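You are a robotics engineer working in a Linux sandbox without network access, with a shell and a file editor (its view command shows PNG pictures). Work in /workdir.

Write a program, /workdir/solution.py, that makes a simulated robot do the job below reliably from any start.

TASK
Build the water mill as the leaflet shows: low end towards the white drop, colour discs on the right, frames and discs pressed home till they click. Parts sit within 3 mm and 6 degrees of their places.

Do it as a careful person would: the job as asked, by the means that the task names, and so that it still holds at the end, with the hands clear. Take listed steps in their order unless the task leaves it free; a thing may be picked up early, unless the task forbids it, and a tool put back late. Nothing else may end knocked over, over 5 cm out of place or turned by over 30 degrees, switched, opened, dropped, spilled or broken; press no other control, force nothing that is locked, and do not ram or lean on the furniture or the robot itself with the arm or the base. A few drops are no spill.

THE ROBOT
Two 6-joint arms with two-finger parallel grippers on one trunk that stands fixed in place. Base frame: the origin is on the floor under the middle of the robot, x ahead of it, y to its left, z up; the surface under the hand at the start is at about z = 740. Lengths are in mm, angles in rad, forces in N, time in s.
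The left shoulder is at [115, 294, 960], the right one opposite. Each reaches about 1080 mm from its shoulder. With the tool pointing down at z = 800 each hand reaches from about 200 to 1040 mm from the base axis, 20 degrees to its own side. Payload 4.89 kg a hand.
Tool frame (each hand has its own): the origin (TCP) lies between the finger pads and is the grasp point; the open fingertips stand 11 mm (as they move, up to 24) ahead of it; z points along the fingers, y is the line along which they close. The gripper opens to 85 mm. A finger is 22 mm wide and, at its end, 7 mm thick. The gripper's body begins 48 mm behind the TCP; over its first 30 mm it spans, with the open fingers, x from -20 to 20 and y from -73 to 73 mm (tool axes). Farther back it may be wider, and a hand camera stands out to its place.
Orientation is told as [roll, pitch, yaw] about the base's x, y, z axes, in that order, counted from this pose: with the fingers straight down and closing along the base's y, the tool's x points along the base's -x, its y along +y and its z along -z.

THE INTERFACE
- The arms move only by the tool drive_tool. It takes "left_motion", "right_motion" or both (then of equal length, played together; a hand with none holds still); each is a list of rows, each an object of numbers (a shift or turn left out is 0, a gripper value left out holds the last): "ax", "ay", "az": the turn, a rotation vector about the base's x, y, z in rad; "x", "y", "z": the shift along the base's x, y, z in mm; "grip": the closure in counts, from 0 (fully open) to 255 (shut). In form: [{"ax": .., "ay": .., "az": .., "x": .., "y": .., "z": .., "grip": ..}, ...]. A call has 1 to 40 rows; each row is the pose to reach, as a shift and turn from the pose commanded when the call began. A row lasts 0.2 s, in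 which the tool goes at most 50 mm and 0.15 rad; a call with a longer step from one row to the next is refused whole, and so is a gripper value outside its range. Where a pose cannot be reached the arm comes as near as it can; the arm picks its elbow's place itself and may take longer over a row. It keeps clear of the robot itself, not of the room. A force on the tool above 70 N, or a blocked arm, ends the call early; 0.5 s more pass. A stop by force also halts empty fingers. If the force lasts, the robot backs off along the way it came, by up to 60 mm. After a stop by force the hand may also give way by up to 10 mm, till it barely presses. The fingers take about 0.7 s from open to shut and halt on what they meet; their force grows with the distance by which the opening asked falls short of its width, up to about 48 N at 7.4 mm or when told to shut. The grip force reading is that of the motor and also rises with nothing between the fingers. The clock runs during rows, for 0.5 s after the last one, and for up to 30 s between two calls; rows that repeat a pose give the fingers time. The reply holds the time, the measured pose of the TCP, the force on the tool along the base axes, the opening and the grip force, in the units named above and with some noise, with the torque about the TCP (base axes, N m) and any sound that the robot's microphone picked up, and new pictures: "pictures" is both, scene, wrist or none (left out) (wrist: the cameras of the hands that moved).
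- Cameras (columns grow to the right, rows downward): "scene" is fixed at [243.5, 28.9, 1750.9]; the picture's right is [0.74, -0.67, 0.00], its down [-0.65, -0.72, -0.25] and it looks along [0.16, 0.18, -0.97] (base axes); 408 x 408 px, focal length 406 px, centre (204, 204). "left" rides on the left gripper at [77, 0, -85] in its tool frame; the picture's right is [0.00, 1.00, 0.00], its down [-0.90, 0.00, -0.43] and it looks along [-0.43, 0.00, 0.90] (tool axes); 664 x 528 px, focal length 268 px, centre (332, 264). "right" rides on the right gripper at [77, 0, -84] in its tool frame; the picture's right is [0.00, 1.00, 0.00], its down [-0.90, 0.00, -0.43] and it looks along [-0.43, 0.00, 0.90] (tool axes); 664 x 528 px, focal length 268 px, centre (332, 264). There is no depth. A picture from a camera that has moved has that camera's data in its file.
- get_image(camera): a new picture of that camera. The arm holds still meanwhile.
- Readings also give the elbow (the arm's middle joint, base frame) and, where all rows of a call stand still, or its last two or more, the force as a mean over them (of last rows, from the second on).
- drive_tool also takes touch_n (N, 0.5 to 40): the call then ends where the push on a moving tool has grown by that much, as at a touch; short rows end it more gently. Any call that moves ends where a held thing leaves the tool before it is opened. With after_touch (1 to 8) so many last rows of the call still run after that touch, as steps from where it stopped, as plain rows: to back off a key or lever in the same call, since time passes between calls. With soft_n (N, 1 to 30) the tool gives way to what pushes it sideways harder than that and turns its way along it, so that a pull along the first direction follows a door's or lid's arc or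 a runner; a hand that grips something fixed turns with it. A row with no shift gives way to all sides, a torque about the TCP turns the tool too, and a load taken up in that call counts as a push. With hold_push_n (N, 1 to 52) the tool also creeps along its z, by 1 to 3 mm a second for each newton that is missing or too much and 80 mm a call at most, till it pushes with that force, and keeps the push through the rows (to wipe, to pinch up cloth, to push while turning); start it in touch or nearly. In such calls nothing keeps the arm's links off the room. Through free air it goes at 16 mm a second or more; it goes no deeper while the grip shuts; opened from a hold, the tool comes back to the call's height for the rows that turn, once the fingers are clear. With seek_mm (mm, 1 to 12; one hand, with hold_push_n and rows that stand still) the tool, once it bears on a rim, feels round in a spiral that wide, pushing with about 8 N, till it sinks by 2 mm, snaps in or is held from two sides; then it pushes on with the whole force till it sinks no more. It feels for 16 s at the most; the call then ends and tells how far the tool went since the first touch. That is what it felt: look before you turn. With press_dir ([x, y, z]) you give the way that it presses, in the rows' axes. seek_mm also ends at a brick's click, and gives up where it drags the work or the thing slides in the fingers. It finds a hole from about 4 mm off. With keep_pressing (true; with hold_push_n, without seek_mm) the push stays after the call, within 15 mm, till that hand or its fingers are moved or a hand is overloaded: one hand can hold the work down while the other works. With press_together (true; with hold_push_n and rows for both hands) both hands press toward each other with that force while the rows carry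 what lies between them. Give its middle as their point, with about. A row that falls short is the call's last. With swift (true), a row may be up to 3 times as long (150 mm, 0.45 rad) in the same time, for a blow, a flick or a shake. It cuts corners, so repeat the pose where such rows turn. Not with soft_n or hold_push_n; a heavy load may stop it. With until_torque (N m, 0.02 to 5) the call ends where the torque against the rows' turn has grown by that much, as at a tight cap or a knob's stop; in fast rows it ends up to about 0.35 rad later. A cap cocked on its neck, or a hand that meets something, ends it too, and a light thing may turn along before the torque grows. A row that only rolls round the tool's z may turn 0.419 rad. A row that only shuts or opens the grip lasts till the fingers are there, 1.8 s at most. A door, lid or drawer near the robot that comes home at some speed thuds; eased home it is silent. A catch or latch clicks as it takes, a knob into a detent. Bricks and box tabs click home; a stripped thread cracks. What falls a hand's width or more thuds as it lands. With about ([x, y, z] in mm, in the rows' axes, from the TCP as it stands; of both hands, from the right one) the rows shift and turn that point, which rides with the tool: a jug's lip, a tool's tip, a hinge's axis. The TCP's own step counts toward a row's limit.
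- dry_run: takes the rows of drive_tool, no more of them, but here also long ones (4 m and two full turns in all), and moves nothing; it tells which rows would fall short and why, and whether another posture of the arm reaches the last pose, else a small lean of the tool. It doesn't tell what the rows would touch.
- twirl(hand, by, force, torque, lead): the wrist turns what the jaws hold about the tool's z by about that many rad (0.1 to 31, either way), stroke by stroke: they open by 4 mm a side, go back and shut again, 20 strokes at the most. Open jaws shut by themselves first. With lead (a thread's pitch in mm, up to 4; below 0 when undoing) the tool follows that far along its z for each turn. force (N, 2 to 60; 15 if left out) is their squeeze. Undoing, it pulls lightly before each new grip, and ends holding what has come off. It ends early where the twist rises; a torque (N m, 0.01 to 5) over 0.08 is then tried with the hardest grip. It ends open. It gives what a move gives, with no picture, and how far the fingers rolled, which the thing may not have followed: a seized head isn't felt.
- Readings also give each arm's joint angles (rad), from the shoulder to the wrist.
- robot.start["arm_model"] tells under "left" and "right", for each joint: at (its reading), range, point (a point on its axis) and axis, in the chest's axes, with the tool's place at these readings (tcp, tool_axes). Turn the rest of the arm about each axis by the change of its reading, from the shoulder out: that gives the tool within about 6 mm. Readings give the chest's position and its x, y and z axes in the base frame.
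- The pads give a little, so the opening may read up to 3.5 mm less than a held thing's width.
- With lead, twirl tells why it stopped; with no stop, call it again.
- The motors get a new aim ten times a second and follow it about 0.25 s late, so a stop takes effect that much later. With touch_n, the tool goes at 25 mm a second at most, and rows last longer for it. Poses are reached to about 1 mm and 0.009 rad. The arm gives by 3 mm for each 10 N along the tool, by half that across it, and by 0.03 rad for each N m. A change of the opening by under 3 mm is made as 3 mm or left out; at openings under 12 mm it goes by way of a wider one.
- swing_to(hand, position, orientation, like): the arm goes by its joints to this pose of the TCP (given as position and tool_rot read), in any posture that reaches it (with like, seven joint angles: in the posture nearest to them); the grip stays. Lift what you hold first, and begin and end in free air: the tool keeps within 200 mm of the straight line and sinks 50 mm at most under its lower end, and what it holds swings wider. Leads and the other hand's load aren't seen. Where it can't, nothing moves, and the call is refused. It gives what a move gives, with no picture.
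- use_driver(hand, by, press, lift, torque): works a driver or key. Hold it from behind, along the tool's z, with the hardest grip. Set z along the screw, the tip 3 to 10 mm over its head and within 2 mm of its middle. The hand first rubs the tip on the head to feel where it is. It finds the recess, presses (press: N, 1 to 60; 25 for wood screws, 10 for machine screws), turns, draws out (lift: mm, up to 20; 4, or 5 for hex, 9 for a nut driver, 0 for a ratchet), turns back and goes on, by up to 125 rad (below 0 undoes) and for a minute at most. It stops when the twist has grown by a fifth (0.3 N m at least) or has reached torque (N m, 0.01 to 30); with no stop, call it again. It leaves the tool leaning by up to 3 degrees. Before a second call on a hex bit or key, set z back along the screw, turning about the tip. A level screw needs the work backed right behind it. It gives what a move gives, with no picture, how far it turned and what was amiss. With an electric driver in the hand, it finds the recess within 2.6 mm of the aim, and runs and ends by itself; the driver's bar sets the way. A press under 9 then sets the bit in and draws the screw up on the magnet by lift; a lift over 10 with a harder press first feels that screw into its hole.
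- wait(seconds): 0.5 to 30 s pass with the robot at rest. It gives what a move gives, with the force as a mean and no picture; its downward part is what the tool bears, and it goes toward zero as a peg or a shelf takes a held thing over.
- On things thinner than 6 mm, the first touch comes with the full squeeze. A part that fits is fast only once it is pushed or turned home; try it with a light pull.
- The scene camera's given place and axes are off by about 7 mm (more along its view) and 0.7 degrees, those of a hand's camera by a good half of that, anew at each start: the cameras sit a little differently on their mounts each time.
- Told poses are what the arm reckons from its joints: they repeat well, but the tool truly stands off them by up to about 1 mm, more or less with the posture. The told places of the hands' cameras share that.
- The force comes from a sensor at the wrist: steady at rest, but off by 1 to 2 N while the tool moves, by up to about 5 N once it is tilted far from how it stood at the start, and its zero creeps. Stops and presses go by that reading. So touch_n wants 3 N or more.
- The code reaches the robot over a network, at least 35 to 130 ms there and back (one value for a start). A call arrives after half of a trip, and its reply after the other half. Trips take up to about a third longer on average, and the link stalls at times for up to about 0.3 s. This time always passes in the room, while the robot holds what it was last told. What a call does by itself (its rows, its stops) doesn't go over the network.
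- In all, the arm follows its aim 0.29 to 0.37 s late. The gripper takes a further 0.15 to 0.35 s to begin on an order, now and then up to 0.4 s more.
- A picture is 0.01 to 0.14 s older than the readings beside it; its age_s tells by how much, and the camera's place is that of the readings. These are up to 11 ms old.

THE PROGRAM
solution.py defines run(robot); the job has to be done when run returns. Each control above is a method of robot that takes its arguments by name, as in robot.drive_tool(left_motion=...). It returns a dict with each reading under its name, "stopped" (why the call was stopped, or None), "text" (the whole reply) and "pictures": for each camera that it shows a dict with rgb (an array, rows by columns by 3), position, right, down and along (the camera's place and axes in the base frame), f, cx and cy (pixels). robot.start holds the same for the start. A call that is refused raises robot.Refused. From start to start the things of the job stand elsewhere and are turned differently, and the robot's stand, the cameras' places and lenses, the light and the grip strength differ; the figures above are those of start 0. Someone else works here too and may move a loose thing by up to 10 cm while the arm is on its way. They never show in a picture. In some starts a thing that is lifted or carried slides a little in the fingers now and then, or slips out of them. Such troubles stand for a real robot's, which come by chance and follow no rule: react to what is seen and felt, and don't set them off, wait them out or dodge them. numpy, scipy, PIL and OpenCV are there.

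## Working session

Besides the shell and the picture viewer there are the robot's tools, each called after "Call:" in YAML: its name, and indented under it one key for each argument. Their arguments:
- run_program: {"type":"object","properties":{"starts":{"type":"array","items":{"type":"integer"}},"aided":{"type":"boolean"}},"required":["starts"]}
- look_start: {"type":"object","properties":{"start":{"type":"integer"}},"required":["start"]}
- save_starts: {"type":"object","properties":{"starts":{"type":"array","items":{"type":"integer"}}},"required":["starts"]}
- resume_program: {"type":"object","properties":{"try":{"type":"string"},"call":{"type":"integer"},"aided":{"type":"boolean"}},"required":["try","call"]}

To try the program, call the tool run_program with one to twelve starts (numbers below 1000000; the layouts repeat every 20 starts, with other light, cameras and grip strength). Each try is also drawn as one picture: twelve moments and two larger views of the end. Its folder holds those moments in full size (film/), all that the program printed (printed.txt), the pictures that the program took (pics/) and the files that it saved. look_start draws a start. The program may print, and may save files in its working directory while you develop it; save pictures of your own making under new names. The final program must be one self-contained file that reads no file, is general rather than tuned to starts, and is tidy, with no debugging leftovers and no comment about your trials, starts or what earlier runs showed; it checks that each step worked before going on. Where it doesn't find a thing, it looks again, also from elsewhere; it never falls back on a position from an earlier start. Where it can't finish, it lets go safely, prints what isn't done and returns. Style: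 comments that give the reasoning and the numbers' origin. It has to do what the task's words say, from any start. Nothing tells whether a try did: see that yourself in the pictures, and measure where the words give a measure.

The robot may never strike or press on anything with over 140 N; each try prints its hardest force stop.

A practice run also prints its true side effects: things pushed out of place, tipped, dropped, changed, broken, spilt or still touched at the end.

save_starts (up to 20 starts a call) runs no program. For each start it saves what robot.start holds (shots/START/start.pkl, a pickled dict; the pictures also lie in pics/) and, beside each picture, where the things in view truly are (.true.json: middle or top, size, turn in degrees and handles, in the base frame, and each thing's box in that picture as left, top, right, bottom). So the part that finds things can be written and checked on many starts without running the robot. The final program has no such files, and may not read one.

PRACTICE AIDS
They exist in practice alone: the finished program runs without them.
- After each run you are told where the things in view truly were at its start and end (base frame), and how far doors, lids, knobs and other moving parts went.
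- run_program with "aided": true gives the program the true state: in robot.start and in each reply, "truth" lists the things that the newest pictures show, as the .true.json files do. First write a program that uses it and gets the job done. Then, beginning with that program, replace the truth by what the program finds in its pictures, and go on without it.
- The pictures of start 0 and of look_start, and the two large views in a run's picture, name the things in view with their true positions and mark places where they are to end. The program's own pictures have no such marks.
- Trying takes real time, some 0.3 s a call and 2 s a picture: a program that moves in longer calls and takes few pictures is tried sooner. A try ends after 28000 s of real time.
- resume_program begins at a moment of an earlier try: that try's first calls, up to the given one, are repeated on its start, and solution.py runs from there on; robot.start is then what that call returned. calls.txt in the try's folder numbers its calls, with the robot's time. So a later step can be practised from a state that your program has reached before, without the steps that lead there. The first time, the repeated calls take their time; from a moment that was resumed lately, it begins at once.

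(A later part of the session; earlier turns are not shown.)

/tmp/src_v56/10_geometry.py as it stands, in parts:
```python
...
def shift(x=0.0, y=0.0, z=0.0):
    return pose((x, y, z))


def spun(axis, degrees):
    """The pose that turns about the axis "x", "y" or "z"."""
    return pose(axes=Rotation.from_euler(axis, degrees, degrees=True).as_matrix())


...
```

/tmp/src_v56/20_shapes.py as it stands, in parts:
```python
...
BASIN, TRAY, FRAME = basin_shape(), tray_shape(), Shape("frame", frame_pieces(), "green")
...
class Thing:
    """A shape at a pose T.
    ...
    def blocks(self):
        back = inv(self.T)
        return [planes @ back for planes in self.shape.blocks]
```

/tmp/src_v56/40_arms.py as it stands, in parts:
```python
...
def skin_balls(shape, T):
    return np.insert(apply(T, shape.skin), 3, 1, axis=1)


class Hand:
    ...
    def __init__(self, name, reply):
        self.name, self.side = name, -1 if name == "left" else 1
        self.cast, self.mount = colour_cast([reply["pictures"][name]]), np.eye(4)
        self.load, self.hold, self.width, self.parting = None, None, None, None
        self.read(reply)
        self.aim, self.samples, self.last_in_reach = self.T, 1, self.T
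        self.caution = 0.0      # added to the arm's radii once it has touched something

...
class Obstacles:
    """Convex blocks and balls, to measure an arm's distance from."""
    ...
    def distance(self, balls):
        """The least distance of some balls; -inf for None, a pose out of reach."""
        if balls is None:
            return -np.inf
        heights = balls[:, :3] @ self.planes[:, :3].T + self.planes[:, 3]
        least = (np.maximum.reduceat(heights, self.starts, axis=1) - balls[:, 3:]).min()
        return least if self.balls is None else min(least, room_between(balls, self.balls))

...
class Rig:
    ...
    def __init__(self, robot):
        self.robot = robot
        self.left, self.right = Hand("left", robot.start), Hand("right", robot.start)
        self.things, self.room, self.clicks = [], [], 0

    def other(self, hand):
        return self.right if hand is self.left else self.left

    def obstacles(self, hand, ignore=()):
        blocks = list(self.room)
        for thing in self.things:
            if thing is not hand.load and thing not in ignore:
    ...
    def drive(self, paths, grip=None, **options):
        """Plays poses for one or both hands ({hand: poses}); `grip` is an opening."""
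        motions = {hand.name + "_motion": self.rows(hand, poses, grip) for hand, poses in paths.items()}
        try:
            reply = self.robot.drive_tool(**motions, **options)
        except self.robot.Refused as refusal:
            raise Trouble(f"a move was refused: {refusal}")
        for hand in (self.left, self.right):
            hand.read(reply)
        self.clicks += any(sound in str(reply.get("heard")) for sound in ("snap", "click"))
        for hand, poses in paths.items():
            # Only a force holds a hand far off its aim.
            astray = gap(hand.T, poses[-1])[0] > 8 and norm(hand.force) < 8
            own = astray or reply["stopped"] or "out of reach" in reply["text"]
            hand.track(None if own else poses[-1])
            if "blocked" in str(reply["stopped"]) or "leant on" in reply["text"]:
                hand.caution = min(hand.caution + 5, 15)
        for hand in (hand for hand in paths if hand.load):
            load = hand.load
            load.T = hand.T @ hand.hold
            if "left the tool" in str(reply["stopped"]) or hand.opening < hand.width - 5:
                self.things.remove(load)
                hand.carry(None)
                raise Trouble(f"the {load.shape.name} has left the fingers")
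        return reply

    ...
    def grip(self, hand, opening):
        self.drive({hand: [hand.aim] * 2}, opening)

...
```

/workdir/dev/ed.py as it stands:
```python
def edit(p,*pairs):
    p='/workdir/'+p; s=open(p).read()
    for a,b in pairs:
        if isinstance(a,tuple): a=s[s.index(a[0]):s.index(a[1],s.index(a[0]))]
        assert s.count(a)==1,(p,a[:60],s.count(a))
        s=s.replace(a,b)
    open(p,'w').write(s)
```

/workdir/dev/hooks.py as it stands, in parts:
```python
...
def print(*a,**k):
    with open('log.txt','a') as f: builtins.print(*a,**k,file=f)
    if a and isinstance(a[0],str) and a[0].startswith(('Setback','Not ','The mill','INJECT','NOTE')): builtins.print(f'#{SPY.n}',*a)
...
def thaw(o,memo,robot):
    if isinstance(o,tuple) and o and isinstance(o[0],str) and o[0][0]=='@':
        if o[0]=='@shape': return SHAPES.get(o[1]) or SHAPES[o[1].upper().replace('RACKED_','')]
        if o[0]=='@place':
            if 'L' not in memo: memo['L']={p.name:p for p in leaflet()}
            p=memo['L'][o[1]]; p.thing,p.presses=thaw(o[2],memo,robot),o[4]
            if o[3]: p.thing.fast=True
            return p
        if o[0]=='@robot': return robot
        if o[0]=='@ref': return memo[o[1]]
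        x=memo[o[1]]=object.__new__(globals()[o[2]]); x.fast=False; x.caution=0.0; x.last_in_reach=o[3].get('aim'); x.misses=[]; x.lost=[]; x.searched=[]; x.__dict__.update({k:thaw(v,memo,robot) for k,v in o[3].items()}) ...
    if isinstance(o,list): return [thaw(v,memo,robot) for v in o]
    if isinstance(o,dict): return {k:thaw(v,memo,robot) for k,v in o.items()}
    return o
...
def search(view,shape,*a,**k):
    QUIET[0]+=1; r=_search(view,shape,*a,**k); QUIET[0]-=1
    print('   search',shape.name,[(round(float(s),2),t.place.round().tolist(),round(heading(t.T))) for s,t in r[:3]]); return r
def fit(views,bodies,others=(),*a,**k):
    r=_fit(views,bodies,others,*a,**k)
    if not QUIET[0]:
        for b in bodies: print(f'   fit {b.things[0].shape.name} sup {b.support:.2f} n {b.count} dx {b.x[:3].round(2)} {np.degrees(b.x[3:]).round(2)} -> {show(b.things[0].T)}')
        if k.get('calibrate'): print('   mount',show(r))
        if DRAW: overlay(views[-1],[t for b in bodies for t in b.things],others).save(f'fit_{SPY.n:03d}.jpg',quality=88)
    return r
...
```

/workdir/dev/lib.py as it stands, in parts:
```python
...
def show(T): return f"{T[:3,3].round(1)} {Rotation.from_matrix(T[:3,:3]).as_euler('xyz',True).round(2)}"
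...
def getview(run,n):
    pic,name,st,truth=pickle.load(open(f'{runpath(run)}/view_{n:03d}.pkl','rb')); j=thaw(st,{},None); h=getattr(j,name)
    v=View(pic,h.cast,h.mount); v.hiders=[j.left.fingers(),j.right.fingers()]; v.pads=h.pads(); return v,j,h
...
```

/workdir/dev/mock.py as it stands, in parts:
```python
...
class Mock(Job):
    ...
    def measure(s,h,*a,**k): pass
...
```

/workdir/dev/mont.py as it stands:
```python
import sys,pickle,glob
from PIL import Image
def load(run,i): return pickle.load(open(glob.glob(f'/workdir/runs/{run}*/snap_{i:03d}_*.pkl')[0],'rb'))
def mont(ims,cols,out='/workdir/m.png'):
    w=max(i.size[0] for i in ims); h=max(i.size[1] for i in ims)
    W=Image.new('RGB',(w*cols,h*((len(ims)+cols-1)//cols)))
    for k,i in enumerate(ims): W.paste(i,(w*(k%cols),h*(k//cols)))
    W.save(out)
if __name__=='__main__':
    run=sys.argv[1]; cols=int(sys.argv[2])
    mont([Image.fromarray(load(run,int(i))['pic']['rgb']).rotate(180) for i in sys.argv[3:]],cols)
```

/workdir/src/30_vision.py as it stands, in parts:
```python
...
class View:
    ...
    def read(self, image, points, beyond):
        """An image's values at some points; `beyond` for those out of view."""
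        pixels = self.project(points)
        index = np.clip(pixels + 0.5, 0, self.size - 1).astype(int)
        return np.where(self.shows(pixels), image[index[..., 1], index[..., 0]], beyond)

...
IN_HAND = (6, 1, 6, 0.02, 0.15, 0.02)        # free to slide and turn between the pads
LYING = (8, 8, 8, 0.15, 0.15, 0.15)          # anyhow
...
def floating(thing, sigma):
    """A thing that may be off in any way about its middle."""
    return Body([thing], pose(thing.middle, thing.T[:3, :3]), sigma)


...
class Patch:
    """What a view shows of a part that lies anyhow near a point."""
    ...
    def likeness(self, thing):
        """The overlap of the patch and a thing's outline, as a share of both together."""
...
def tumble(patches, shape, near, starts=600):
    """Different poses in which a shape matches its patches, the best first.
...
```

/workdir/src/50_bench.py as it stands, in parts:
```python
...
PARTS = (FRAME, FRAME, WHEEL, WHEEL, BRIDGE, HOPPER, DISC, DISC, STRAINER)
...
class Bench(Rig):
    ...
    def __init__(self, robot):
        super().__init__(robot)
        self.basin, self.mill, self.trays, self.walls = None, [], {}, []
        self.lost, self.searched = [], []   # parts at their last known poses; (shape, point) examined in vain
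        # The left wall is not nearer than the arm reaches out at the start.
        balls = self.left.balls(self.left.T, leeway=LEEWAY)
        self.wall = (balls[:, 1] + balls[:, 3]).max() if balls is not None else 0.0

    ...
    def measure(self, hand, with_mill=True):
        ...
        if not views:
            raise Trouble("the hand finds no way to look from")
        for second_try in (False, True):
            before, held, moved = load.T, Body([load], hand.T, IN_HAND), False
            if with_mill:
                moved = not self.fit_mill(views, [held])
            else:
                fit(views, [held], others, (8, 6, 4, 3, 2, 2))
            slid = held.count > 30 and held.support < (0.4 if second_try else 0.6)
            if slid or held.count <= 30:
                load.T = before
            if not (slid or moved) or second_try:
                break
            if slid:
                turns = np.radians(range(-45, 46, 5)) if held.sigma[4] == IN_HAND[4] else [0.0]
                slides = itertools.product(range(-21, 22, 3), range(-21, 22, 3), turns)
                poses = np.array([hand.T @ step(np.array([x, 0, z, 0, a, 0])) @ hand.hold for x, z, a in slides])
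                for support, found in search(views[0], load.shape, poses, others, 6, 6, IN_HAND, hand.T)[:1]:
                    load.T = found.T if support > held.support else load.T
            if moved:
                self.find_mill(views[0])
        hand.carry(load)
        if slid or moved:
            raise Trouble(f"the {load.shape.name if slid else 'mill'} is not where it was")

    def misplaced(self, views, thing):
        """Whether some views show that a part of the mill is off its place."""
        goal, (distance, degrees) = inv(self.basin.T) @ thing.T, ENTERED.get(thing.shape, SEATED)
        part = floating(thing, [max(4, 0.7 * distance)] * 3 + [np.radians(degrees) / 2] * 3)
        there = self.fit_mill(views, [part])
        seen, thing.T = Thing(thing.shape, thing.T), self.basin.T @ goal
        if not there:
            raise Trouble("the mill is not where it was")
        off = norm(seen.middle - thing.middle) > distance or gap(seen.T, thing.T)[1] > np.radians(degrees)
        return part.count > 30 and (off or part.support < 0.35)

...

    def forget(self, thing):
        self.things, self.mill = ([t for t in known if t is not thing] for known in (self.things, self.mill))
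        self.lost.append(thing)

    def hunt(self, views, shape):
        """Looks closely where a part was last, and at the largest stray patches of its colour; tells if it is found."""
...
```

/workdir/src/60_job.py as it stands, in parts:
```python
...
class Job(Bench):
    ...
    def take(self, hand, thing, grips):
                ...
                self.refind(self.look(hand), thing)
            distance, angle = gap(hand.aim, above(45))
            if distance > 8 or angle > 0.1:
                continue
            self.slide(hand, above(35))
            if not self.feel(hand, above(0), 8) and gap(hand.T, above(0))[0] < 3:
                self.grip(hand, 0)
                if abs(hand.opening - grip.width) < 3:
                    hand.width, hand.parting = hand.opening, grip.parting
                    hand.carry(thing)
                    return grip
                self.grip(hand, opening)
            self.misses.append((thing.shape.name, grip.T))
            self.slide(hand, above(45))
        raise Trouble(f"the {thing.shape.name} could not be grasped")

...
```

```bash
cd /workdir && cat > /tmp/h.py <<'EOF'
exec(open('dev/lib.py').read())
ims=[]
for ns,near in (((36,39,42),(666,694,798)),((60,63,66),(633,691,822)),((84,87,90),(642,685,836))):
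    vs=[getview('56_93',n) for n in ns]; j=vs[0][1]; views=[v[0] for v in vs]; near=np.array(near,float)
    patches=[p for view in views for p in [Patch(view,FRAME,j.things,near)] if p.own.any()]
    guesses=tumble(patches,FRAME,near)+[shift(638.7,674.5,748.6)@spun('z',.64)]
    solid=Obstacles([b for t in j.things if t.shape in PARTS for b in t.blocks()])
    for k,T in enumerate(guesses):
        t=Thing(FRAME,T,False); b=floating(t,LYING); fit(views,[b],j.things,(14,10,8,6,6,4,3,2,2))
        for view in views: view.T=view.told@view.mount
        l=np.mean([p.likeness(t) for p in patches])
        if b.support>.4 or k==len(guesses)-1: print(k,round(b.support,2),b.count,round(l,2),show(t.T),round(solid.distance(skin_balls(FRAME,t.T))))
    print()
    if len(ims)<6:
      for p in patches:
        im=(255*(p.view.image/255.)**0.8).astype('uint8'); cs,_=cv2.findContours(p.own.astype('uint8'),cv2.RETR_LIST,cv2.CHAIN_APPROX_NONE); cv2.drawContours(im,cs,-1,(255,0,255),1); ims.append(im[::-1,::-1])
Image.fromarray(np.hstack(ims[:3])).save('m.png')
EOF
python3 /tmp/h.py
```

```text
0 0.42 591 0.65 [643.6 691.9 747.2] [ 4.45 -2.58 12.49] 13
1 0.48 511 0.51 [717.9 709.4 832.6] [-121.97   77.04   70.8 ] -1
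3 0.99 620 0.79 [638.  674.1 748.3] [-6.47  0.19  0.91] 26

0 0.48 580 0.62 [649.2 694.3 749.7] [ 5.13 -6.12 11.59] 12
1 0.41 512 0.62 [719.4 705.5 833.9] [-137.57   79.24   55.57] 7
3 0.98 633 0.8 [638.1 674.2 748.4] [-6.45  0.2   0.96] 26

0 0.49 564 0.61 [649.2 696.3 750. ] [ 6.38 -6.41 13.73] 8
1 0.98 641 0.8 [637.9 674.2 748.4] [-6.41  0.23  0.96] 26
2 0.41 520 0.62 [719.4 708.5 833.5] [-134.02   77.72   62.22] 3
4 0.98 641 0.8 [637.9 674.2 748.4] [-6.41  0.24  0.95] 26
```

View /workdir/m.png

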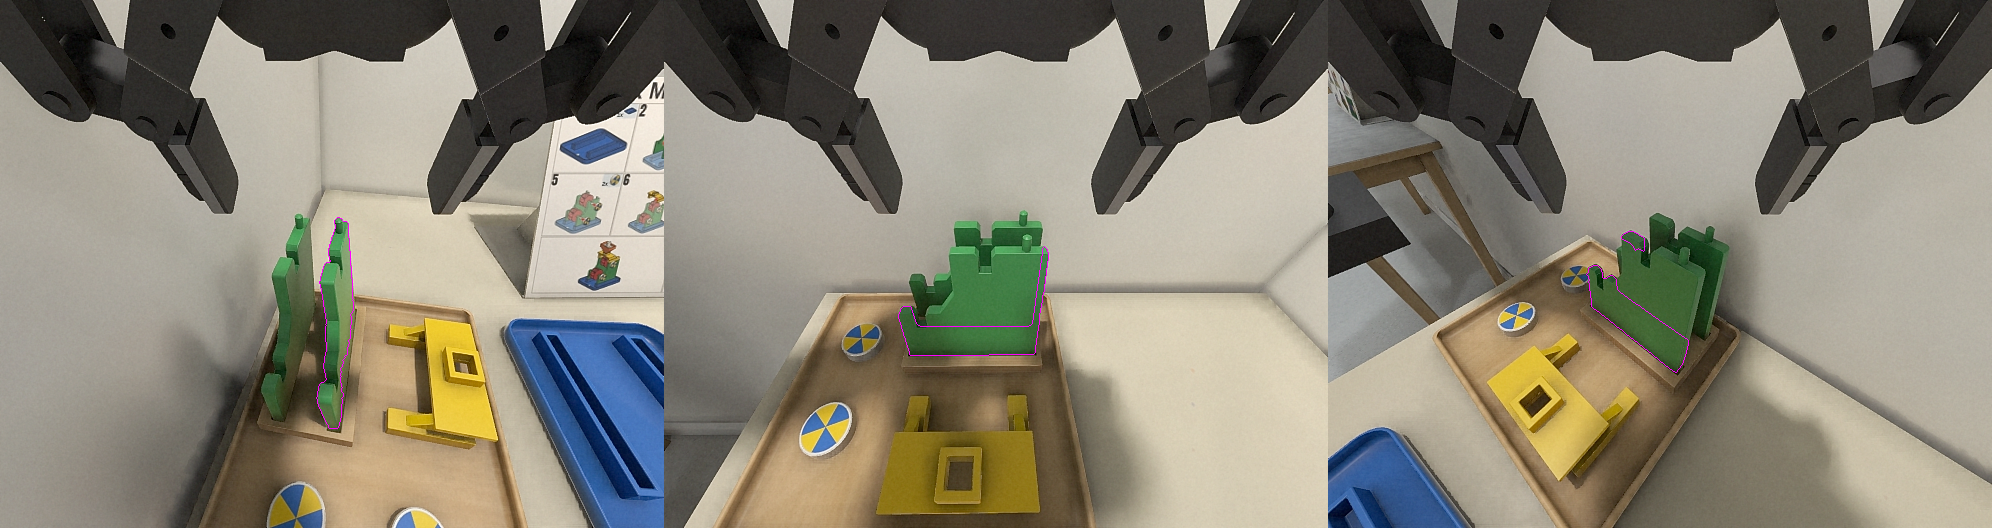

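```bash
cd /workdir && cat > /tmp/g.py <<'EOF'
exec(open('dev/lib.py').read())
v,j,h=getview('56_99',241)
load=h.load; others=[t for t in j.things if t is not load]
t0=time.time()
for x in (-10,-5,0,5,10):
    row=[]
    for z in (-10,-5,0,5,10):
        r=search(v,load.shape,(h.T@shift(x,0,z)@h.hold)[None],others,1,6,IN_HAND,h.T)
        row.append(f'{r[0][0]:.2f}' if r else ' -- ')
        if r and r[0][0]>.8: best=r[0][1]
    print(x,*row)
print(time.time()-t0,show(best.T),show(load.T))
EOF
python3 /tmp/g.py
```

```text
-10 0.19 0.18 0.24 0.52 0.49
-5 0.13 0.17 0.40 0.64 0.64
0 0.18 0.26 0.64 0.99 0.99
5 0.23 0.45 0.99 0.99 0.99
10 0.48 0.99 0.39 0.70 0.70
2.746119260787964 [ 401.2  148.6 1030.4] [-0.1   1.26 -3.81] [ 401.7  148.4 1037. ] [ 0.03  0.21 -4.18]
```

```bash
cd /workdir && python3 - <<'EOF'
exec(open('dev/ed.py').read())
edit('src/50_bench.py',
('''held.support < (0.4 if second_try else 0.6)''','''held.support < (0.4 if second_try else 0.75)'''),
(('''                turns = np.radians(range(-45, 46, 5))''','''            if moved:
'''),'''                self.trace_slide(views[0], hand, held.support + 0.1)
'''),
('''    def misplaced(self''','''    def trace_slide(self, view, hand, to_beat):
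        """Seeks a load that has slid between the pads: far round by its colour, close by from nine starts."""
        def slid(shifts, turns):
            return np.array([hand.T @ shift(x, 0, z) @ spun("y", angle) @ hand.hold
                             for x, z, angle in itertools.product(shifts, shifts, turns)])

        load, others = hand.load, [t for t in self.things if t is not hand.load]
        round_about_pads = load.shape.axis is not None and abs(hand.hold[1, load.shape.axis]) > 0.9
        far = slid(range(-21, 22, 3), [0] if round_about_pads else range(-45, 46, 5))
        for poses in (far, *slid((-6, 0, 6), [0])[:, None]):
            for support, found in search(view, load.shape, poses, others, 6, 6, IN_HAND, hand.T)[:1]:
                if support > to_beat:
                    to_beat, load.T = support, found.T

    def misplaced(self'''),
('''    def forget(self, thing):
        self.things, self.mill = ([t for t in known if t is not thing] for known in (self.things, self.mill))
        self.lost.append(thing)

''',''),
('''        self.basin, self.mill, self.trays, self.walls = None, [], {}, []
        self.lost, self.searched = [], []   # parts at their last known poses; (shape, point) examined in vain
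''','''        self.basin, self.trays, self.walls = None, {}, []
        self.searched = []      # each (shape, point) that was examined in vain
'''))
edit('src/40_arms.py',
('''        self.things, self.room, self.clicks = [], [], 0

''','''        self.things, self.room, self.clicks = [], [], 0
        self.mill, self.lost = [], []   # the things that are built in; lost parts at their last known poses

    def forget(self, thing):
        self.things, self.mill = ([t for t in known if t is not thing] for known in (self.things, self.mill))
        self.lost.append(thing)

'''),
('''                self.things.remove(load)
''','''                load.T = hand.taken_at      # it may have dropped back there
                self.forget(load)
'''),
('''        self.load, self.hold, self.width, self.parting = None, None, None, None
''','''        self.load = self.hold = self.taken_at = self.width = self.parting = None
'''))
edit('src/60_job.py',('''hand.width, hand.parting = hand.opening, grip.parting''','''hand.width, hand.parting, hand.taken_at = hand.opening, grip.parting, thing.T'''))
EOF
grep -n "def step" -A6 src/10_geometry.py; cat dev/x18.py; grep -n "things.remove\|\.things\b.*=" dev/x*.py
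```

```text
59:def step(x):
60-    """The pose made of a shift x[:3] and a rotation vector x[3:]."""
61-    return pose(x[:3], turn(x[3:]))
62-
63-
64-def apply(T, points):
65-    return np.asarray(points, float) @ T[:3, :3].T + T[:3, 3]
# lets three random parts go once each, at a random moment of the lift or carry
Job.SETBACKS=14
RNG=None; PLAN={'rows':None,'todo':set()}
_drive=Rig.drive
def drive(self,paths,grip=None,**o):
    h=self.left
    if h.load and h in paths and grip is None and not o and len(self.mill) in PLAN['todo']:
        if PLAN['rows'] is None: PLAN['rows']=int(RNG.integers(3,26))
        P=paths[h]
        if PLAN['rows']<len(P):
            k=PLAN['rows']; PLAN['todo'].remove(len(self.mill)); PLAN['rows']=None
            P=list(P[:k+3]); P+=[P[-1]]*(k+3-len(P))
            rows=self.rows(h,P)
            for r in rows[k:]: r['grip']=int(255*(1-(h.width+4)/85))
            print('INJECT drop of',h.load.shape.name,'at',apply(P[k]@h.hold,[0,0,0]).round())
            r=self.robot.drive_tool(left_motion=rows); h.read(r); h.track(None)
            r=self.robot.wait(seconds=1); h.read(r)
            self.things.remove(h.load); h.carry(None); raise Trouble('injected')
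        PLAN['rows']-=len(P)
    return _drive(self,paths,grip,**o)
Rig.drive=drive
def run(robot):
    global RNG
    RNG=np.random.default_rng(int(robot.start['pictures']['scene']['rgb'].sum()))
    PLAN['todo']=set(int(k) for k in RNG.choice(np.arange(1,10),3,replace=False))
    whole(begin(robot))
dev/x10.py:19:            self.things.remove(h.load); h.carry(None); raise Trouble('injected')
dev/x18.py:18:            self.things.remove(h.load); h.carry(None); raise Trouble('injected')
dev/x9.py:20:            self.things.remove(h.load); h.carry(None); raise Trouble('injected')
```

```bash
cd /workdir && sed -i 's/self.things.remove(h.load); h.carry(None)/h.load.T=h.taken_at; self.forget(h.load); h.carry(None)/' dev/x9.py dev/x10.py dev/x18.py && sed -i "s/x.caution=0.0;/x.caution=0.0; x.taken_at=None;/" dev/hooks.py && cat > /tmp/g.py <<'EOF'
exec(open('dev/lib.py').read())
v,j,h=getview('56_99',241)
j.look=lambda h:v
t0=time.time(); j.measure(h); print(show(h.load.T),time.time()-t0)
EOF
python3 /tmp/g.py && python3 dev/mock.py 0 | cut -c1-200 && python3 dev/build.py dev/x18.py
```

```text
[ 401.4  148.7 1030.7] [-0.07  1.23 -3.79] 2.10745906829834
0 | g0 h75 l0|g0 h75 l0|g0 h183|g0 h203|g0 h163 l40 r32|g0 h218 l40 r25|g0 h202|g0 h244|g2 h298|v3 894 7s wa7 ba289 co25 ov42 ha49
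```

Call:
run_program:
  starts: [89,90,92,98,100,101,104,105]

```text
start 89: the program ran to its end; ended at 872 s after 596 calls; force stops 0; side effects: mill hopper on the floor; picture: runs/057_start89/film.png
truly, at the start (base frame, mm): mill basin middle [526.0, 151.0, 753.0], turned -91.0 degrees; paddle wheel middle [586.0, -109.0, 787.0], turned 95.0 degrees; paddle wheel middle [486.0, -112.0, 787.0], turned 95.0 degrees; yellow bridge middle [566.0, 369.0, 773.0], turned 4.0 degrees; orange hopper middle [387.0, -42.0, 784.0], turned -88.0 degrees; hopper strainer middle [392.0, -172.0, 763.0], turned -85.0 degrees; side frame middle [556.0, 525.0, 836.0], turned -86.0 degrees; colour disc middle [417.0, 477.0, 753.0], turned -61.0 degrees; side frame middle [560.0, 468.0, 836.0], turned -86.0 degrees; colour disc middle [425.0, 377.0, 753.0], turned -36.0 degrees; frame tray middle [516.0, 429.0, 752.0], turned -86.0 degrees; wheel tray middle [493.0, -104.0, 753.0], turned -88.0 degrees; water mill leaflet middle [864.0, 171.0, 873.0], turned -94.0 degrees
truly, at the end (base frame, mm): mill basin middle [529.0, 151.0, 753.0], turned -91.0 degrees; paddle wheel middle [558.0, 143.0, 891.0], turned 179.0 degrees; paddle wheel middle [489.0, 145.0, 816.0], turned 179.0 degrees; yellow bridge middle [561.0, 150.0, 936.0], turned -92.0 degrees; orange hopper middle [280.0, -164.0, 21.0], turned 51.0 degrees; hopper strainer middle [392.0, -172.0, 763.0], turned -85.0 degrees; side frame middle [542.0, 203.0, 835.0], turned -91.0 degrees; colour disc middle [557.0, 78.0, 891.0], turned 179.0 degrees; side frame middle [540.0, 99.0, 835.0], turned -91.0 degrees; colour disc middle [488.0, 81.0, 816.0], turned 179.0 degrees; mini oven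 door middle [577.0, -561.0, 1053.0], turned to -0.0 degrees (shut 0.0, open 88.0); frame tray middle [516.0, 429.0, 752.0], turned -86.0 degrees
truly, parts that move: mini oven door turns from 0 (shut) to 88 (open) degrees: -0 at the start, -0 to -0 on the way, -0 at the end
#53 INJECT drop of frame at [555. 524. 794.]
#55 Setback: injected.
#243 INJECT drop of hopper at [450.  41. 983.]
#245 Setback: injected.
#275 Setback: the hopper is not to be seen.
#304 Setback: the hopper is not to be seen.
#333 Setback: the hopper is not to be seen.
#362 Setback: the hopper is not to be seen.
#391 Setback: the hopper is not to be seen.
#420 Setback: the hopper is not to be seen.
#449 Setback: the hopper is not to be seen.
#478 Setback: the hopper is not to be seen.
#507 Setback: the hopper is not to be seen.
#536 Setback: the hopper is not to be seen.
#565 Setback: the hopper is not to be seen.
#594 Setback: the hopper is not to be seen.
#596 Not done: the hopper is not in its place; the strainer is not in its place.

start 90: the program ran to its end; ended at 771 s after 481 calls; force stops 0; side effects: none; picture: runs/057_start90/film.png
truly, at the start (base frame, mm): mill basin middle [604.0, 153.0, 753.0], turned -88.0 degrees; paddle wheel middle [677.0, -124.0, 787.0], turned 89.0 degrees; paddle wheel middle [577.0, -116.0, 787.0], turned 89.0 degrees; yellow bridge middle [635.0, 351.0, 773.0], turned 0.0 degrees; orange hopper middle [486.0, -36.0, 784.0], turned -94.0 degrees; hopper strainer middle [478.0, -166.0, 763.0], turned -91.0 degrees; side frame middle [636.0, 507.0, 836.0], turned -90.0 degrees; colour disc middle [494.0, 469.0, 753.0], turned -65.0 degrees; side frame middle [636.0, 450.0, 836.0], turned -90.0 degrees; colour disc middle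 [495.0, 369.0, 753.0], turned -40.0 degrees; wheel tray middle [585.0, -109.0, 753.0], turned -94.0 degrees; frame tray middle [590.0, 414.0, 752.0], turned -90.0 degrees
truly, at the end (base frame, mm): mill basin middle [608.0, 153.0, 753.0], turned -88.0 degrees; paddle wheel middle [638.0, 146.0, 891.0], turned -178.0 degrees; paddle wheel middle [568.0, 145.0, 816.0], turned -179.0 degrees; yellow bridge middle [642.0, 154.0, 936.0], turned -88.0 degrees; orange hopper middle [617.0, 154.0, 982.0], turned -89.0 degrees; hopper strainer middle [618.0, 154.0, 1020.0], turned -89.0 degrees; side frame middle [619.0, 205.0, 835.0], turned -88.0 degrees; colour disc middle [640.0, 81.0, 891.0], turned -178.0 degrees; side frame middle [622.0, 101.0, 835.0], turned -88.0 degrees; colour disc middle [570.0, 80.0, 816.0], turned -179.0 degrees; mini oven door middle [677.0, -561.0, 1053.0], turned to -0.0 degrees (shut 0.0, open 88.0)
truly, parts that move: mini oven door turns from 0 (shut) to 88 (open) degrees: -0 at the start, -0 to -0 on the way, -0 at the end
#55 INJECT drop of frame at [630. 406. 815.]
#57 Setback: injected.
#296 INJECT drop of hopper at [486. -36. 983.]
#298 Setback: injected.
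#372 Setback: the hopper does not go into its place.
#426 INJECT drop of strainer at [ 478. -166.  937.]
#428 Setback: injected.
#481 The mill is built.

start 92: the program ran to its end; ended at 552 s after 349 calls; force stops 0; side effects: none; picture: runs/057_start92/film.png
truly, at the start (base frame, mm): mill basin middle [560.0, 207.0, 753.0], turned -94.0 degrees; paddle wheel middle [583.0, -75.0, 787.0], turned 96.0 degrees; paddle wheel middle [483.0, -80.0, 787.0], turned 96.0 degrees; yellow bridge middle [582.0, 426.0, 773.0], turned 1.0 degrees; orange hopper middle [382.0, -12.0, 784.0], turned -87.0 degrees; hopper strainer middle [391.0, -142.0, 763.0], turned -84.0 degrees; side frame middle [581.0, 582.0, 836.0], turned -89.0 degrees; colour disc middle [439.0, 542.0, 753.0], turned -64.0 degrees; side frame middle [582.0, 525.0, 836.0], turned -89.0 degrees; colour disc middle [441.0, 442.0, 753.0], turned -39.0 degrees; frame tray middle [535.0, 489.0, 752.0], turned -89.0 degrees; wheel tray middle [490.0, -72.0, 753.0], turned -87.0 degrees; water mill leaflet middle [842.0, 141.0, 873.0], turned -100.0 degrees
truly, at the end (base frame, mm): mill basin middle [564.0, 206.0, 753.0], turned -94.0 degrees; paddle wheel middle [592.0, 195.0, 891.0], turned -4.0 degrees; paddle wheel middle [523.0, 201.0, 816.0], turned 175.0 degrees; yellow bridge middle [596.0, 204.0, 936.0], turned -94.0 degrees; orange hopper middle [571.0, 206.0, 982.0], turned 86.0 degrees; hopper strainer middle [572.0, 205.0, 1020.0], turned -94.0 degrees; side frame middle [579.0, 257.0, 835.0], turned -94.0 degrees; colour disc middle [588.0, 131.0, 891.0], turned 176.0 degrees; side frame middle [572.0, 153.0, 835.0], turned -94.0 degrees; colour disc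 middle [518.0, 136.0, 816.0], turned 175.0 degrees; mini oven door middle [577.0, -511.0, 1053.0], turned to -0.0 degrees (shut 0.0, open 88.0)
truly, parts that move: mini oven door turns from 0 (shut) to 88 (open) degrees: -0 at the start, -0 to -0 on the way, -0 at the end
#24 INJECT drop of frame at [580. 490. 814.]
#26 Setback: injected.
#140 INJECT drop of wheel at [594. 204. 920.]
#143 Setback: injected.
#294 INJECT drop of strainer at [ 391. -143.  870.]
#296 Setback: injected.
#349 The mill is built.

start 98: the program ran to its end; ended at 871 s after 512 calls; force stops 0; side effects: none; picture: runs/057_start98/film.png
truly, at the start (base frame, mm): mill basin middle [537.0, 166.0, 753.0], turned -95.0 degrees; paddle wheel middle [564.0, -114.0, 787.0], turned 94.0 degrees; paddle wheel middle [464.0, -115.0, 787.0], turned 94.0 degrees; yellow bridge middle [549.0, 370.0, 773.0], turned -2.0 degrees; orange hopper middle [367.0, -43.0, 784.0], turned -89.0 degrees; hopper strainer middle [370.0, -173.0, 763.0], turned -86.0 degrees; side frame middle [556.0, 526.0, 836.0], turned -92.0 degrees; colour disc middle [413.0, 493.0, 753.0], turned -67.0 degrees; side frame middle [554.0, 469.0, 836.0], turned -92.0 degrees; colour disc middle [410.0, 393.0, 753.0], turned -42.0 degrees; wheel tray middle [472.0, -107.0, 753.0], turned -89.0 degrees; frame tray middle [506.0, 435.0, 752.0], turned -92.0 degrees; water mill leaflet middle [843.0, 98.0, 873.0], turned -101.0 degrees
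truly, at the end (base frame, mm): mill basin middle [553.0, 162.0, 753.0], turned -85.0 degrees; paddle wheel middle [583.0, 156.0, 891.0], turned -175.0 degrees; paddle wheel middle [513.0, 151.0, 816.0], turned -175.0 degrees; yellow bridge middle [585.0, 165.0, 936.0], turned -85.0 degrees; orange hopper middle [561.0, 164.0, 982.0], turned -85.0 degrees; hopper strainer middle [562.0, 163.0, 1020.0], turned -85.0 degrees; side frame middle [560.0, 215.0, 835.0], turned -85.0 degrees; colour disc middle [589.0, 92.0, 891.0], turned -175.0 degrees; side frame middle [569.0, 111.0, 835.0], turned -85.0 degrees; colour disc middle [518.0, 87.0, 816.0], turned 5.0 degrees; mini oven door middle [577.0, -561.0, 1053.0], turned to -0.0 degrees (shut 0.0, open 88.0); frame tray middle [506.0, 435.0, 752.0], turned -92.0 degrees
truly, parts that move: mini oven door turns from 0 (shut) to 88 (open) degrees: -0 at the start, -0 to -0 on the way, -0 at the end
#54 INJECT drop of frame at [556. 490. 815.]
#56 Setback: injected.
#162 INJECT drop of disc at [445. 292. 886.]
#164 Setback: injected.
#218 Setback: the disc has left the fingers.
#335 INJECT drop of disc at [522. 263. 967.]
#337 Setback: injected.
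#512 The mill is built.

start 100: the program ran to its end; ended at 757 s after 486 calls; force stops 0; side effects: none; picture: runs/057_start100/film.png
truly, at the start (base frame, mm): mill basin middle [511.0, 165.0, 753.0], turned -91.0 degrees; paddle wheel middle [603.0, -105.0, 787.0], turned 93.0 degrees; paddle wheel middle [503.0, -104.0, 787.0], turned 93.0 degrees; yellow bridge middle [536.0, 365.0, 773.0], turned 4.0 degrees; orange hopper middle [408.0, -29.0, 784.0], turned -91.0 degrees; hopper strainer middle [408.0, -159.0, 763.0], turned -88.0 degrees; side frame middle [529.0, 521.0, 836.0], turned -86.0 degrees; colour disc middle [389.0, 476.0, 753.0], turned -61.0 degrees; side frame middle [532.0, 464.0, 836.0], turned -86.0 degrees; colour disc middle [396.0, 376.0, 753.0], turned -36.0 degrees; wheel tray middle [512.0, -96.0, 753.0], turned -91.0 degrees; frame tray middle [488.0, 426.0, 752.0], turned -86.0 degrees; water mill leaflet middle [824.0, 190.0, 873.0], turned -92.0 degrees
truly, at the end (base frame, mm): mill basin middle [512.0, 167.0, 753.0], turned -91.0 degrees; paddle wheel middle [541.0, 159.0, 891.0], turned -1.0 degrees; paddle wheel middle [472.0, 160.0, 816.0], turned 179.0 degrees; yellow bridge middle [544.0, 167.0, 936.0], turned -91.0 degrees; orange hopper middle [519.0, 168.0, 982.0], turned 89.0 degrees; hopper strainer middle [519.0, 168.0, 1020.0], turned -91.0 degrees; side frame middle [524.0, 219.0, 835.0], turned -91.0 degrees; colour disc middle [540.0, 95.0, 891.0], turned 179.0 degrees; side frame middle [523.0, 115.0, 835.0], turned -91.0 degrees; colour disc middle [471.0, 95.0, 816.0], turned -1.0 degrees; mini oven door middle [527.0, -561.0, 1053.0], turned to -0.0 degrees (shut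 0.0, open 88.0); frame tray middle [488.0, 426.0, 752.0], turned -86.0 degrees
truly, parts that move: mini oven door turns from 0 (shut) to 88 (open) degrees: -0 at the start, -0 to -0 on the way, -0 at the end
#97 Setback: the second frame does not go into its place.
#219 INJECT drop of disc at [410. 333. 902.]
#221 Setback: injected.
#288 INJECT drop of disc at [389. 474. 863.]
#290 Setback: injected.
#356 INJECT drop of bridge at [544. 185. 941.]
#358 Setback: injected.
#486 The mill is built.

start 101: the program ran to its end; ended at 596 s after 374 calls; force stops 0; side effects: none; picture: runs/057_start101/film.png
truly, at the start (base frame, mm): mill basin middle [552.0, 149.0, 753.0], turned 95.0 degrees; paddle wheel middle [693.0, -123.0, 787.0], turned 97.0 degrees; paddle wheel middle [593.0, -128.0, 787.0], turned 97.0 degrees; yellow bridge middle [672.0, 363.0, 773.0], turned 3.0 degrees; orange hopper middle [492.0, -61.0, 784.0], turned -87.0 degrees; hopper strainer middle [502.0, -191.0, 763.0], turned -84.0 degrees; side frame middle [666.0, 519.0, 836.0], turned -87.0 degrees; colour disc middle [526.0, 475.0, 753.0], turned -62.0 degrees; side frame middle [669.0, 462.0, 836.0], turned -87.0 degrees; colour disc middle [532.0, 375.0, 753.0], turned -37.0 degrees; frame tray middle [624.0, 425.0, 752.0], turned -87.0 degrees; wheel tray middle [601.0, -120.0, 753.0], turned -87.0 degrees
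truly, at the end (base frame, mm): mill basin middle [554.0, 147.0, 753.0], turned 96.0 degrees; paddle wheel middle [524.0, 152.0, 891.0], turned -175.0 degrees; paddle wheel middle [592.0, 159.0, 816.0], turned -174.0 degrees; yellow bridge middle [522.0, 143.0, 936.0], turned 95.0 degrees; orange hopper middle [546.0, 145.0, 982.0], turned 95.0 degrees; hopper strainer middle [545.0, 146.0, 1020.0], turned 95.0 degrees; side frame middle [537.0, 198.0, 835.0], turned 96.0 degrees; colour disc middle [518.0, 216.0, 891.0], turned 5.0 degrees; side frame middle [547.0, 94.0, 835.0], turned 95.0 degrees; colour disc middle [586.0, 223.0, 816.0], turned 6.0 degrees; mini oven door middle [677.0, -561.0, 1053.0], turned to -0.0 degrees (shut 0.0, open 88.0)
truly, parts that move: mini oven door turns from 0 (shut) to 88 (open) degrees: -0 at the start, -0 to -0 on the way, -0 at the end
#24 INJECT drop of frame at [668. 462. 829.]
#26 Setback: injected.
#137 INJECT drop of wheel at [648. -46. 966.]
#139 Setback: injected.
#233 INJECT drop of disc at [522. 394. 804.]
#235 Setback: injected.
#374 The mill is built.

start 104: the program ran to its end; ended at 900 s after 545 calls; force stops 0; side effects: none; picture: runs/057_start104/film.png
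truly, at the start (base frame, mm): mill basin middle [568.0, 155.0, 753.0], turned -90.0 degrees; paddle wheel middle [653.0, -107.0, 787.0], turned 93.0 degrees; paddle wheel middle [553.0, -106.0, 787.0], turned 93.0 degrees; yellow bridge middle [638.0, 340.0, 773.0], turned -1.0 degrees; orange hopper middle [456.0, -32.0, 784.0], turned -90.0 degrees; hopper strainer middle [457.0, -162.0, 763.0], turned -87.0 degrees; side frame middle [642.0, 496.0, 836.0], turned -91.0 degrees; colour disc middle [500.0, 461.0, 753.0], turned -66.0 degrees; side frame middle [641.0, 439.0, 836.0], turned -91.0 degrees; colour disc middle [498.0, 361.0, 753.0], turned -41.0 degrees; frame tray middle [594.0, 405.0, 752.0], turned -91.0 degrees; wheel tray middle [561.0, -98.0, 753.0], turned -90.0 degrees
truly, at the end (base frame, mm): mill basin middle [572.0, 155.0, 753.0], turned -90.0 degrees; paddle wheel middle [601.0, 147.0, 891.0], turned 0.0 degrees; paddle wheel middle [532.0, 147.0, 816.0], turned 180.0 degrees; yellow bridge middle [638.0, 340.0, 773.0], turned -1.0 degrees; orange hopper middle [456.0, -32.0, 784.0], turned -90.0 degrees; hopper strainer middle [457.0, -162.0, 763.0], turned -87.0 degrees; side frame middle [584.0, 207.0, 835.0], turned -90.0 degrees; colour disc middle [525.0, -15.0, 769.0], turned -179.0 degrees; side frame middle [584.0, 103.0, 835.0], turned -90.0 degrees; colour disc middle [531.0, 83.0, 816.0], turned 180.0 degrees; mini oven door middle [627.0, -561.0, 1053.0], turned to -0.0 degrees (shut 0.0, open 88.0)
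truly, parts that move: mini oven door turns from 0 (shut) to 88 (open) degrees: -0 at the start, -0 to -0 on the way, -0 at the end
#110 INJECT drop of wheel at [655. -98. 809.]
#112 Setback: injected.
#205 INJECT drop of disc at [551. 302. 964.]
#207 Setback: injected.
#259 Setback: the disc is not where it was.
#292 Setback: the disc is not where it was.
#317 Setback: the disc is not where it was.
#342 Setback: the disc is not where it was.
#367 Setback: the disc is not where it was.
#392 Setback: the disc is not where it was.
#417 Setback: the disc is not where it was.
#442 Setback: the disc is not where it was.
#467 Setback: the disc is not where it was.
#492 Setback: the disc is not where it was.
#517 Setback: the disc is not where it was.
#542 Setback: the disc is not where it was.
#545 Not done: the upper disc is not in its place; the bridge is not in its place; the hopper is not in its place; the strainer is not in its place.

start 105: the program ran to its end; ended at 590 s after 365 calls; force stops 0; side effects: none; picture: runs/057_start105/film.png
truly, at the start (base frame, mm): mill basin middle [518.0, 155.0, 753.0], turned -90.0 degrees; paddle wheel middle [653.0, -107.0, 787.0], turned 96.0 degrees; paddle wheel middle [553.0, -112.0, 787.0], turned 96.0 degrees; yellow bridge middle [593.0, 359.0, 773.0], turned 4.0 degrees; orange hopper middle [453.0, -43.0, 784.0], turned -88.0 degrees; hopper strainer middle [460.0, -173.0, 763.0], turned -85.0 degrees; side frame middle [584.0, 515.0, 836.0], turned -86.0 degrees; colour disc middle [445.0, 468.0, 753.0], turned -61.0 degrees; side frame middle [588.0, 458.0, 836.0], turned -86.0 degrees; colour disc middle [452.0, 368.0, 753.0], turned -36.0 degrees; frame tray middle [543.0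, 420.0, 752.0], turned -86.0 degrees; wheel tray middle [560.0, -103.0, 753.0], turned -88.0 degrees; water mill leaflet middle [866.0, 102.0, 873.0], turned -90.0 degrees
truly, at the end (base frame, mm): mill basin middle [520.0, 155.0, 753.0], turned -90.0 degrees; paddle wheel middle [549.0, 148.0, 891.0], turned -180.0 degrees; paddle wheel middle [479.0, 147.0, 816.0], turned 0.0 degrees; yellow bridge middle [552.0, 156.0, 936.0], turned -90.0 degrees; orange hopper middle [528.0, 157.0, 982.0], turned -90.0 degrees; hopper strainer middle [528.0, 156.0, 1020.0], turned -90.0 degrees; side frame middle [531.0, 207.0, 835.0], turned -90.0 degrees; colour disc middle [549.0, 84.0, 891.0], turned -180.0 degrees; side frame middle [532.0, 103.0, 835.0], turned -90.0 degrees; colour disc middle [479.0, 83.0, 816.0], turned -180.0 degrees; mini oven door middle [577.0, -561.0, 1053.0], turned to -0.0 degrees (shut 0.0, open 88.0)
truly, parts that move: mini oven door turns from 0 (shut) to 88 (open) degrees: -0 at the start, -0 to -0 on the way, -0 at the end
#56 INJECT drop of frame at [531. 206. 815.]
#58 Setback: injected.
#128 INJECT drop of wheel at [481. 153. 861.]
#130 Setback: injected.
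#287 INJECT drop of hopper at [452. -44. 878.]
#289 Setback: injected.
#365 The mill is built.
```

```bash
cd /workdir; sed -n '/===== second frame/,/Setback/p' runs/057_start100/log.txt | grep -v "look left" | cut -c1-150 | head -60; echo ......; grep -n "Setback" runs/057_start104/log.txt | head -5
```

```text
===== second frame cpu 8
#47 t68.4 l 2r g166  p[523.7, 113.7, 947.5] F[0.2, 0.3, -0.5] M[-0.04, 0.04, 0.01] o30.0  
#48 t71.1 l 10r g166  p[523.6, 499.1, 959.0] F[0.2, 2.3, 1.7] M[-0.44, -0.02, 0.07] o30.0  
   fit frame sup 0.92 n 90 dx [ 3.06 -1.35 -0.43] [0.04 0.07 0.59] -> [528.2 519.3 748.6] [0.04 0.07 3.77]
#50 t72.3 l 2r  p[528.4, 497.8, 948.5] F[0.2, 2.6, 3.0] M[-0.61, -0.03, 0.07] o30.0  
#51 t74.6 l 8r {'touch_n': 8} p[528.3, 498.1, 912.9] F[0.6, 2.3, 2.2] M[-0.49, 0.0, 0.11] o30.0  
#52 t76.2 l 2r g255  p[528.3, 498.0, 913.0] F[0.1, 2.3, 2.3] M[-0.44, 0.0, 0.13] o26.4  
   TAKE frame [528.2 519.3 748.6] [0.04 0.07 3.77] lean in part 55 dir [ 0.    0.82 -0.57] world [-0.05  0.82 -0.57] w26.4
#53 t77.9 l 5r  p[527.9, 498.1, 938.3] F[0.8, 2.4, 0.5] M[-0.42, 0.03, 0.11] o26.4  
#55 t82.3 l 17r  p[522.2, 193.2, 948.6] F[0.5, 2.6, 1.2] M[-0.51, 0.03, 0.08] o26.4  
   fit frame sup 0.93 n 164 dx [-1.31 -0.72  2.31] [-0.24 -0.14 -0.04] -> [523.2 215.2 781.7] [-0.11 -0.04 -0.27]
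   fit basin sup 0.42 n 96 dx [ 2.8   0.76 -0.36] [-0.17 -0.06  0.08] -> [514.7 163.7 739.6] [-0.17 -0.06 -0.26]
#57 t83.6 l 2r  p[523.2, 192.2, 935.2] F[0.6, 2.2, 1.2] M[-0.48, 0.03, 0.11] o26.4  
   fit frame sup 0.93 n 165 dx [ 0.31 -0.1  -0.41] [-0.16  0.06 -0.16] -> [524.6 214.2 768.8] [-0.05 -0.23 -0.26]
   fit basin sup 0.41 n 78 dx [ 1.99  0.37 -0.92] [-0.22 -0.13 -0.39] -> [513.8 163.3 739.1] [-0.22 -0.14 -0.73]
#59 t84.9 l 2r  p[523.4, 192.3, 932.1] F[0.5, 2.3, 1.5] M[-0.52, 0.03, 0.08] o26.4  
#60 t86.4 l 19r {'touch_n': 5} p[523.7, 192.3, 930.0] F[-0.1, 2.3, 2.2] M[-0.45, 0.0, 0.05] o26.4 stopped in row 5 (left hand): the force on the tool 
   fit frame sup 0.91 n 163 dx [-0.31 -0.01  0.28] [ 0.09 -0.14  0.02] -> [524.8 214.3 763.2] [-0.07 -0.13 -0.27]
   fit basin sup 0.41 n 94 dx [ 1.29 -1.68 -0.45] [-0.15 -0.13 -1.61] -> [513.1 161.3 739.5] [-0.15 -0.13 -1.95]
#62 t87.7 l 2r  p[522.4, 192.4, 935.5] F[0.8, 2.8, 0.4] M[-0.43, 0.05, 0.11] o26.4  
   fit frame sup 0.93 n 165 dx [ 0.25 -0.12 -0.74] [-0.06  0.15 -0.02] -> [523.5 215.5 769.6] [ 0.48 -0.15 -0.32]
   fit basin sup 0.37 n 81 dx [ 2.09  0.35 -0.92] [-0.1  -0.05 -0.7 ] -> [513.9 163.3 739.1] [-0.1  -0.05 -1.04]
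#64 t89.0 l 2r  p[523.7, 192.4, 931.9] F[0.4, 2.5, 1.3] M[-0.51, 0.03, 0.07] o26.4  
#65 t91.2 l 19r {'touch_n': 5} p[524.0, 192.3, 925.2] F[0.8, 2.2, 1.1] M[-0.48, 0.04, 0.12] o26.4 stopped in row 8 (left hand): the force on the tool 
   fit frame sup 0.89 n 143 dx [0.13 0.15 0.65] [ 0.04 -0.15  0.29] -> [523.  214.1 758.7] [-0.19  0.64 -0.38]
   fit basin sup 0.54 n 99 dx [-0.62 -1.98 -0.98] [-0.23 -0.12 -0.68] -> [511.2 161.  739. ] [-0.23 -0.12 -1.02]
#67 t92.5 l 2r  p[522.8, 193.4, 935.5] F[0.7, 2.3, 0.6] M[-0.42, 0.04, 0.09] o26.4  
   fit frame sup 0.94 n 165 dx [-0.14  0.01 -0.13] [ 0.09  0.16 -0.08] -> [524.6 216.8 769.2] [ 0.43 -0.36 -0.3 ]
   fit basin sup 0.51 n 95 dx [ 0.05 -0.33 -0.89] [-0.27 -0.24  0.25] -> [511.9 162.6 739.1] [-0.27 -0.24 -0.09]
#69 t94.0 l 2r  p[522.9, 193.5, 932.0] F[0.4, 2.6, 1.3] M[-0.53, 0.03, 0.08] o26.4  
#70 t95.7 l 19r {'touch_n': 5} p[523.3, 193.2, 929.8] F[0.9, 2.1, 2.2] M[-0.41, 0.1, 0.13] o26.4 stopped in row 6 (left hand): the force on the tool c
   fit frame sup 0.91 n 163 dx [-0.41 -0.2  -0.09] [-0.01  0.04 -0.13] -> [524.9 216.4 763.3] [ 0.46 -0.34 -0.28]
   fit basin sup 0.39 n 113 dx [ 0.58 -0.53 -0.36] [-0.09 -0.08 -0.35] -> [512.4 162.4 739.6] [-0.09 -0.08 -0.69]
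#72 t97.1 l 2r  p[523.3, 191.3, 935.9] F[0.7, 2.1, 0.4] M[-0.36, 0.05, 0.09] o26.4  
   fit frame sup 0.93 n 163 dx [ 0.18 -0.12  0.16] [-0.07 -0.02  0.03] -> [523.5 213.3 769.2] [-0.02  0.16 -0.74]
   fit basin sup 0.29 n 78 dx [ 0.32 -0.75 -0.68] [-0.17 -0.14 -0.18] -> [512.2 162.2 739.3] [-0.17 -0.14 -0.52]
   search basin [(0.52, [508.0, 157.0, 737.0], 176), (0.38, [497.0, 146.0, 738.0], 90), (0.24, [492.0, 143.0, 737.0], 86)]
   fit frame sup 0.94 n 163 dx [-0.11 -0.02  0.05] [-0.01 -0.01 -0.  ] -> [523.5 213.3 769.1] [-0.02  0.16 -0.75]
   fit basin sup 0.32 n 100 dx [ 3.    3.54 -0.47] [-0.1  -0.09  2.18] -> [511.1 160.  739.5] [-0.1  -0.09 -1.62]
#74 t99.3 l 2r  p[520.9, 185.0, 934.0] F[0.8, 2.8, 1.3] M[-0.53, 0.05, 0.1] o26.4  
#75 t101.0 l 19r {'touch_n': 5} p[520.7, 184.2, 930.5] F[1.0, 2.5, 2.5] M[-0.47, -0.06, 0.11] o26.4 stopped in row 6 (left hand): the force on the too
   fit frame sup 0.91 n 164 dx [ 0.33  0.16 -0.26] [ 0.12 -0.07  0.12] -> [522.5 205.9 764.1] [-0.1   0.06 -3.9 ]
   fit basin sup 0.44 n 115 dx [ 3.54  4.87 -0.97] [-0.   -0.01  3.42] -> [511.7 161.3 739. ] [-0.01 -0.01 -0.38]
#77 t102.6 l 2r  p[523.4, 186.1, 936.1] F[0.5, 2.2, 1.1] M[-0.46, 0.03, 0.04] o26.4  
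   fit frame sup 0.94 n 164 dx [ 0.32 -0.02 -0.37] [-0.05  0.1  -0.04] -> [524.7 207.7 770.2] [-0.11  0.23 -3.93]
   fit basin sup 0.51 n 102 dx [ 3.56  5.41 -1.19] [ 0.   -0.05  3.36] -> [511.8 161.8 738.8] [ 0.   -0.05 -0.44]
#79 t104.1 l 2r  p[522.0, 186.4, 932.8] F[0.6, 2.0, 1.4] M[-0.49, 0.03, 0.08] o26.4  
#80 t105.9 l 19r {'touch_n': 5} p[522.3, 186.3, 930.1] F[0.6, 2.4, 2.2] M[-0.43, -0.03, 0.1] o26.4 stopped in row 6 (left hand): the force on the tool
   fit frame sup 0.90 n 164 dx [-0.13  0.04  0.35] [-0.04 -0.11  0.01] -> [524.9 208.3 763.9] [ 0.01 -0.27 -3.35]
   fit basin sup 0.55 n 113 dx [ 3.15  5.76 -1.32] [-0.13 -0.08  3.3 ] -> [511.4 162.2 738.7] [-0.13 -0.08 -0.5 ]
#82 t107.4 l 2r  p[520.0, 186.3, 935.8] F[1.1, 2.0, 0.9] M[-0.43, 0.09, 0.13] o26.4  
   fit frame sup 0.94 n 165 dx [-0.    0.1  -0.24] [-0.09  0.02  0.04] -> [521.4 208.  769.7] [-0.08  0.23 -3.96]
   fit basin sup 0.49 n 103 dx [ 3.77  5.51 -1.22] [ 0.03 -0.04  3.37] -> [512.  161.9 738.8] [ 0.03 -0.04 -0.44]
#84 t108.8 l 2r  p[520.1, 186.4, 933.6] F[0.9, 2.1, 1.3] M[-0.48, 0.06, 0.11] o26.4  
#85 t110.4 l 19r {'touch_n': 5} p[520.1, 185.7, 930.4] F[0.6, 2.2, 1.7] M[-0.42, -0.07, 0.05] o26.4 stopped in row 5 (left hand): the force on the too
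   fit frame sup 0.93 n 164 dx [-0.16 -0.17  0.12] [ 0.04  0.08 -0.06] -> [522.  207.5 764.1] [-0.01  0.01 -3.89]
   fit basin sup 0.48 n 105 dx [ 3.48  4.27 -0.97] [ 0.03 -0.01  3.1 ] -> [511.6 160.7 739. ] [ 0.03 -0.02 -0.7 ]
#87 t111.8 l 2r  p[521.9, 189.0, 936.6] F[0.6, 2.4, 0.5] M[-0.41, 0.03, 0.04] o26.4  
   fit frame sup 0.95 n 164 dx [0.18 0.13 0.07] [ 0.04 -0.05  0.07] -> [523.3 210.9 770.4] [-0.06  0.25 -3.95]
   fit basin sup 0.62 n 100 dx [ 3.88  5.16 -0.99] [-0.03  0.01  3.51] -> [512.1 161.6 739. ] [-0.03  0.01 -0.3 ]
......
213:Setback: injected.
372:Setback: injected.
444:Setback: the disc is not where it was.
484:Setback: the disc is not where it was.
519:Setback: the disc is not where it was.
```

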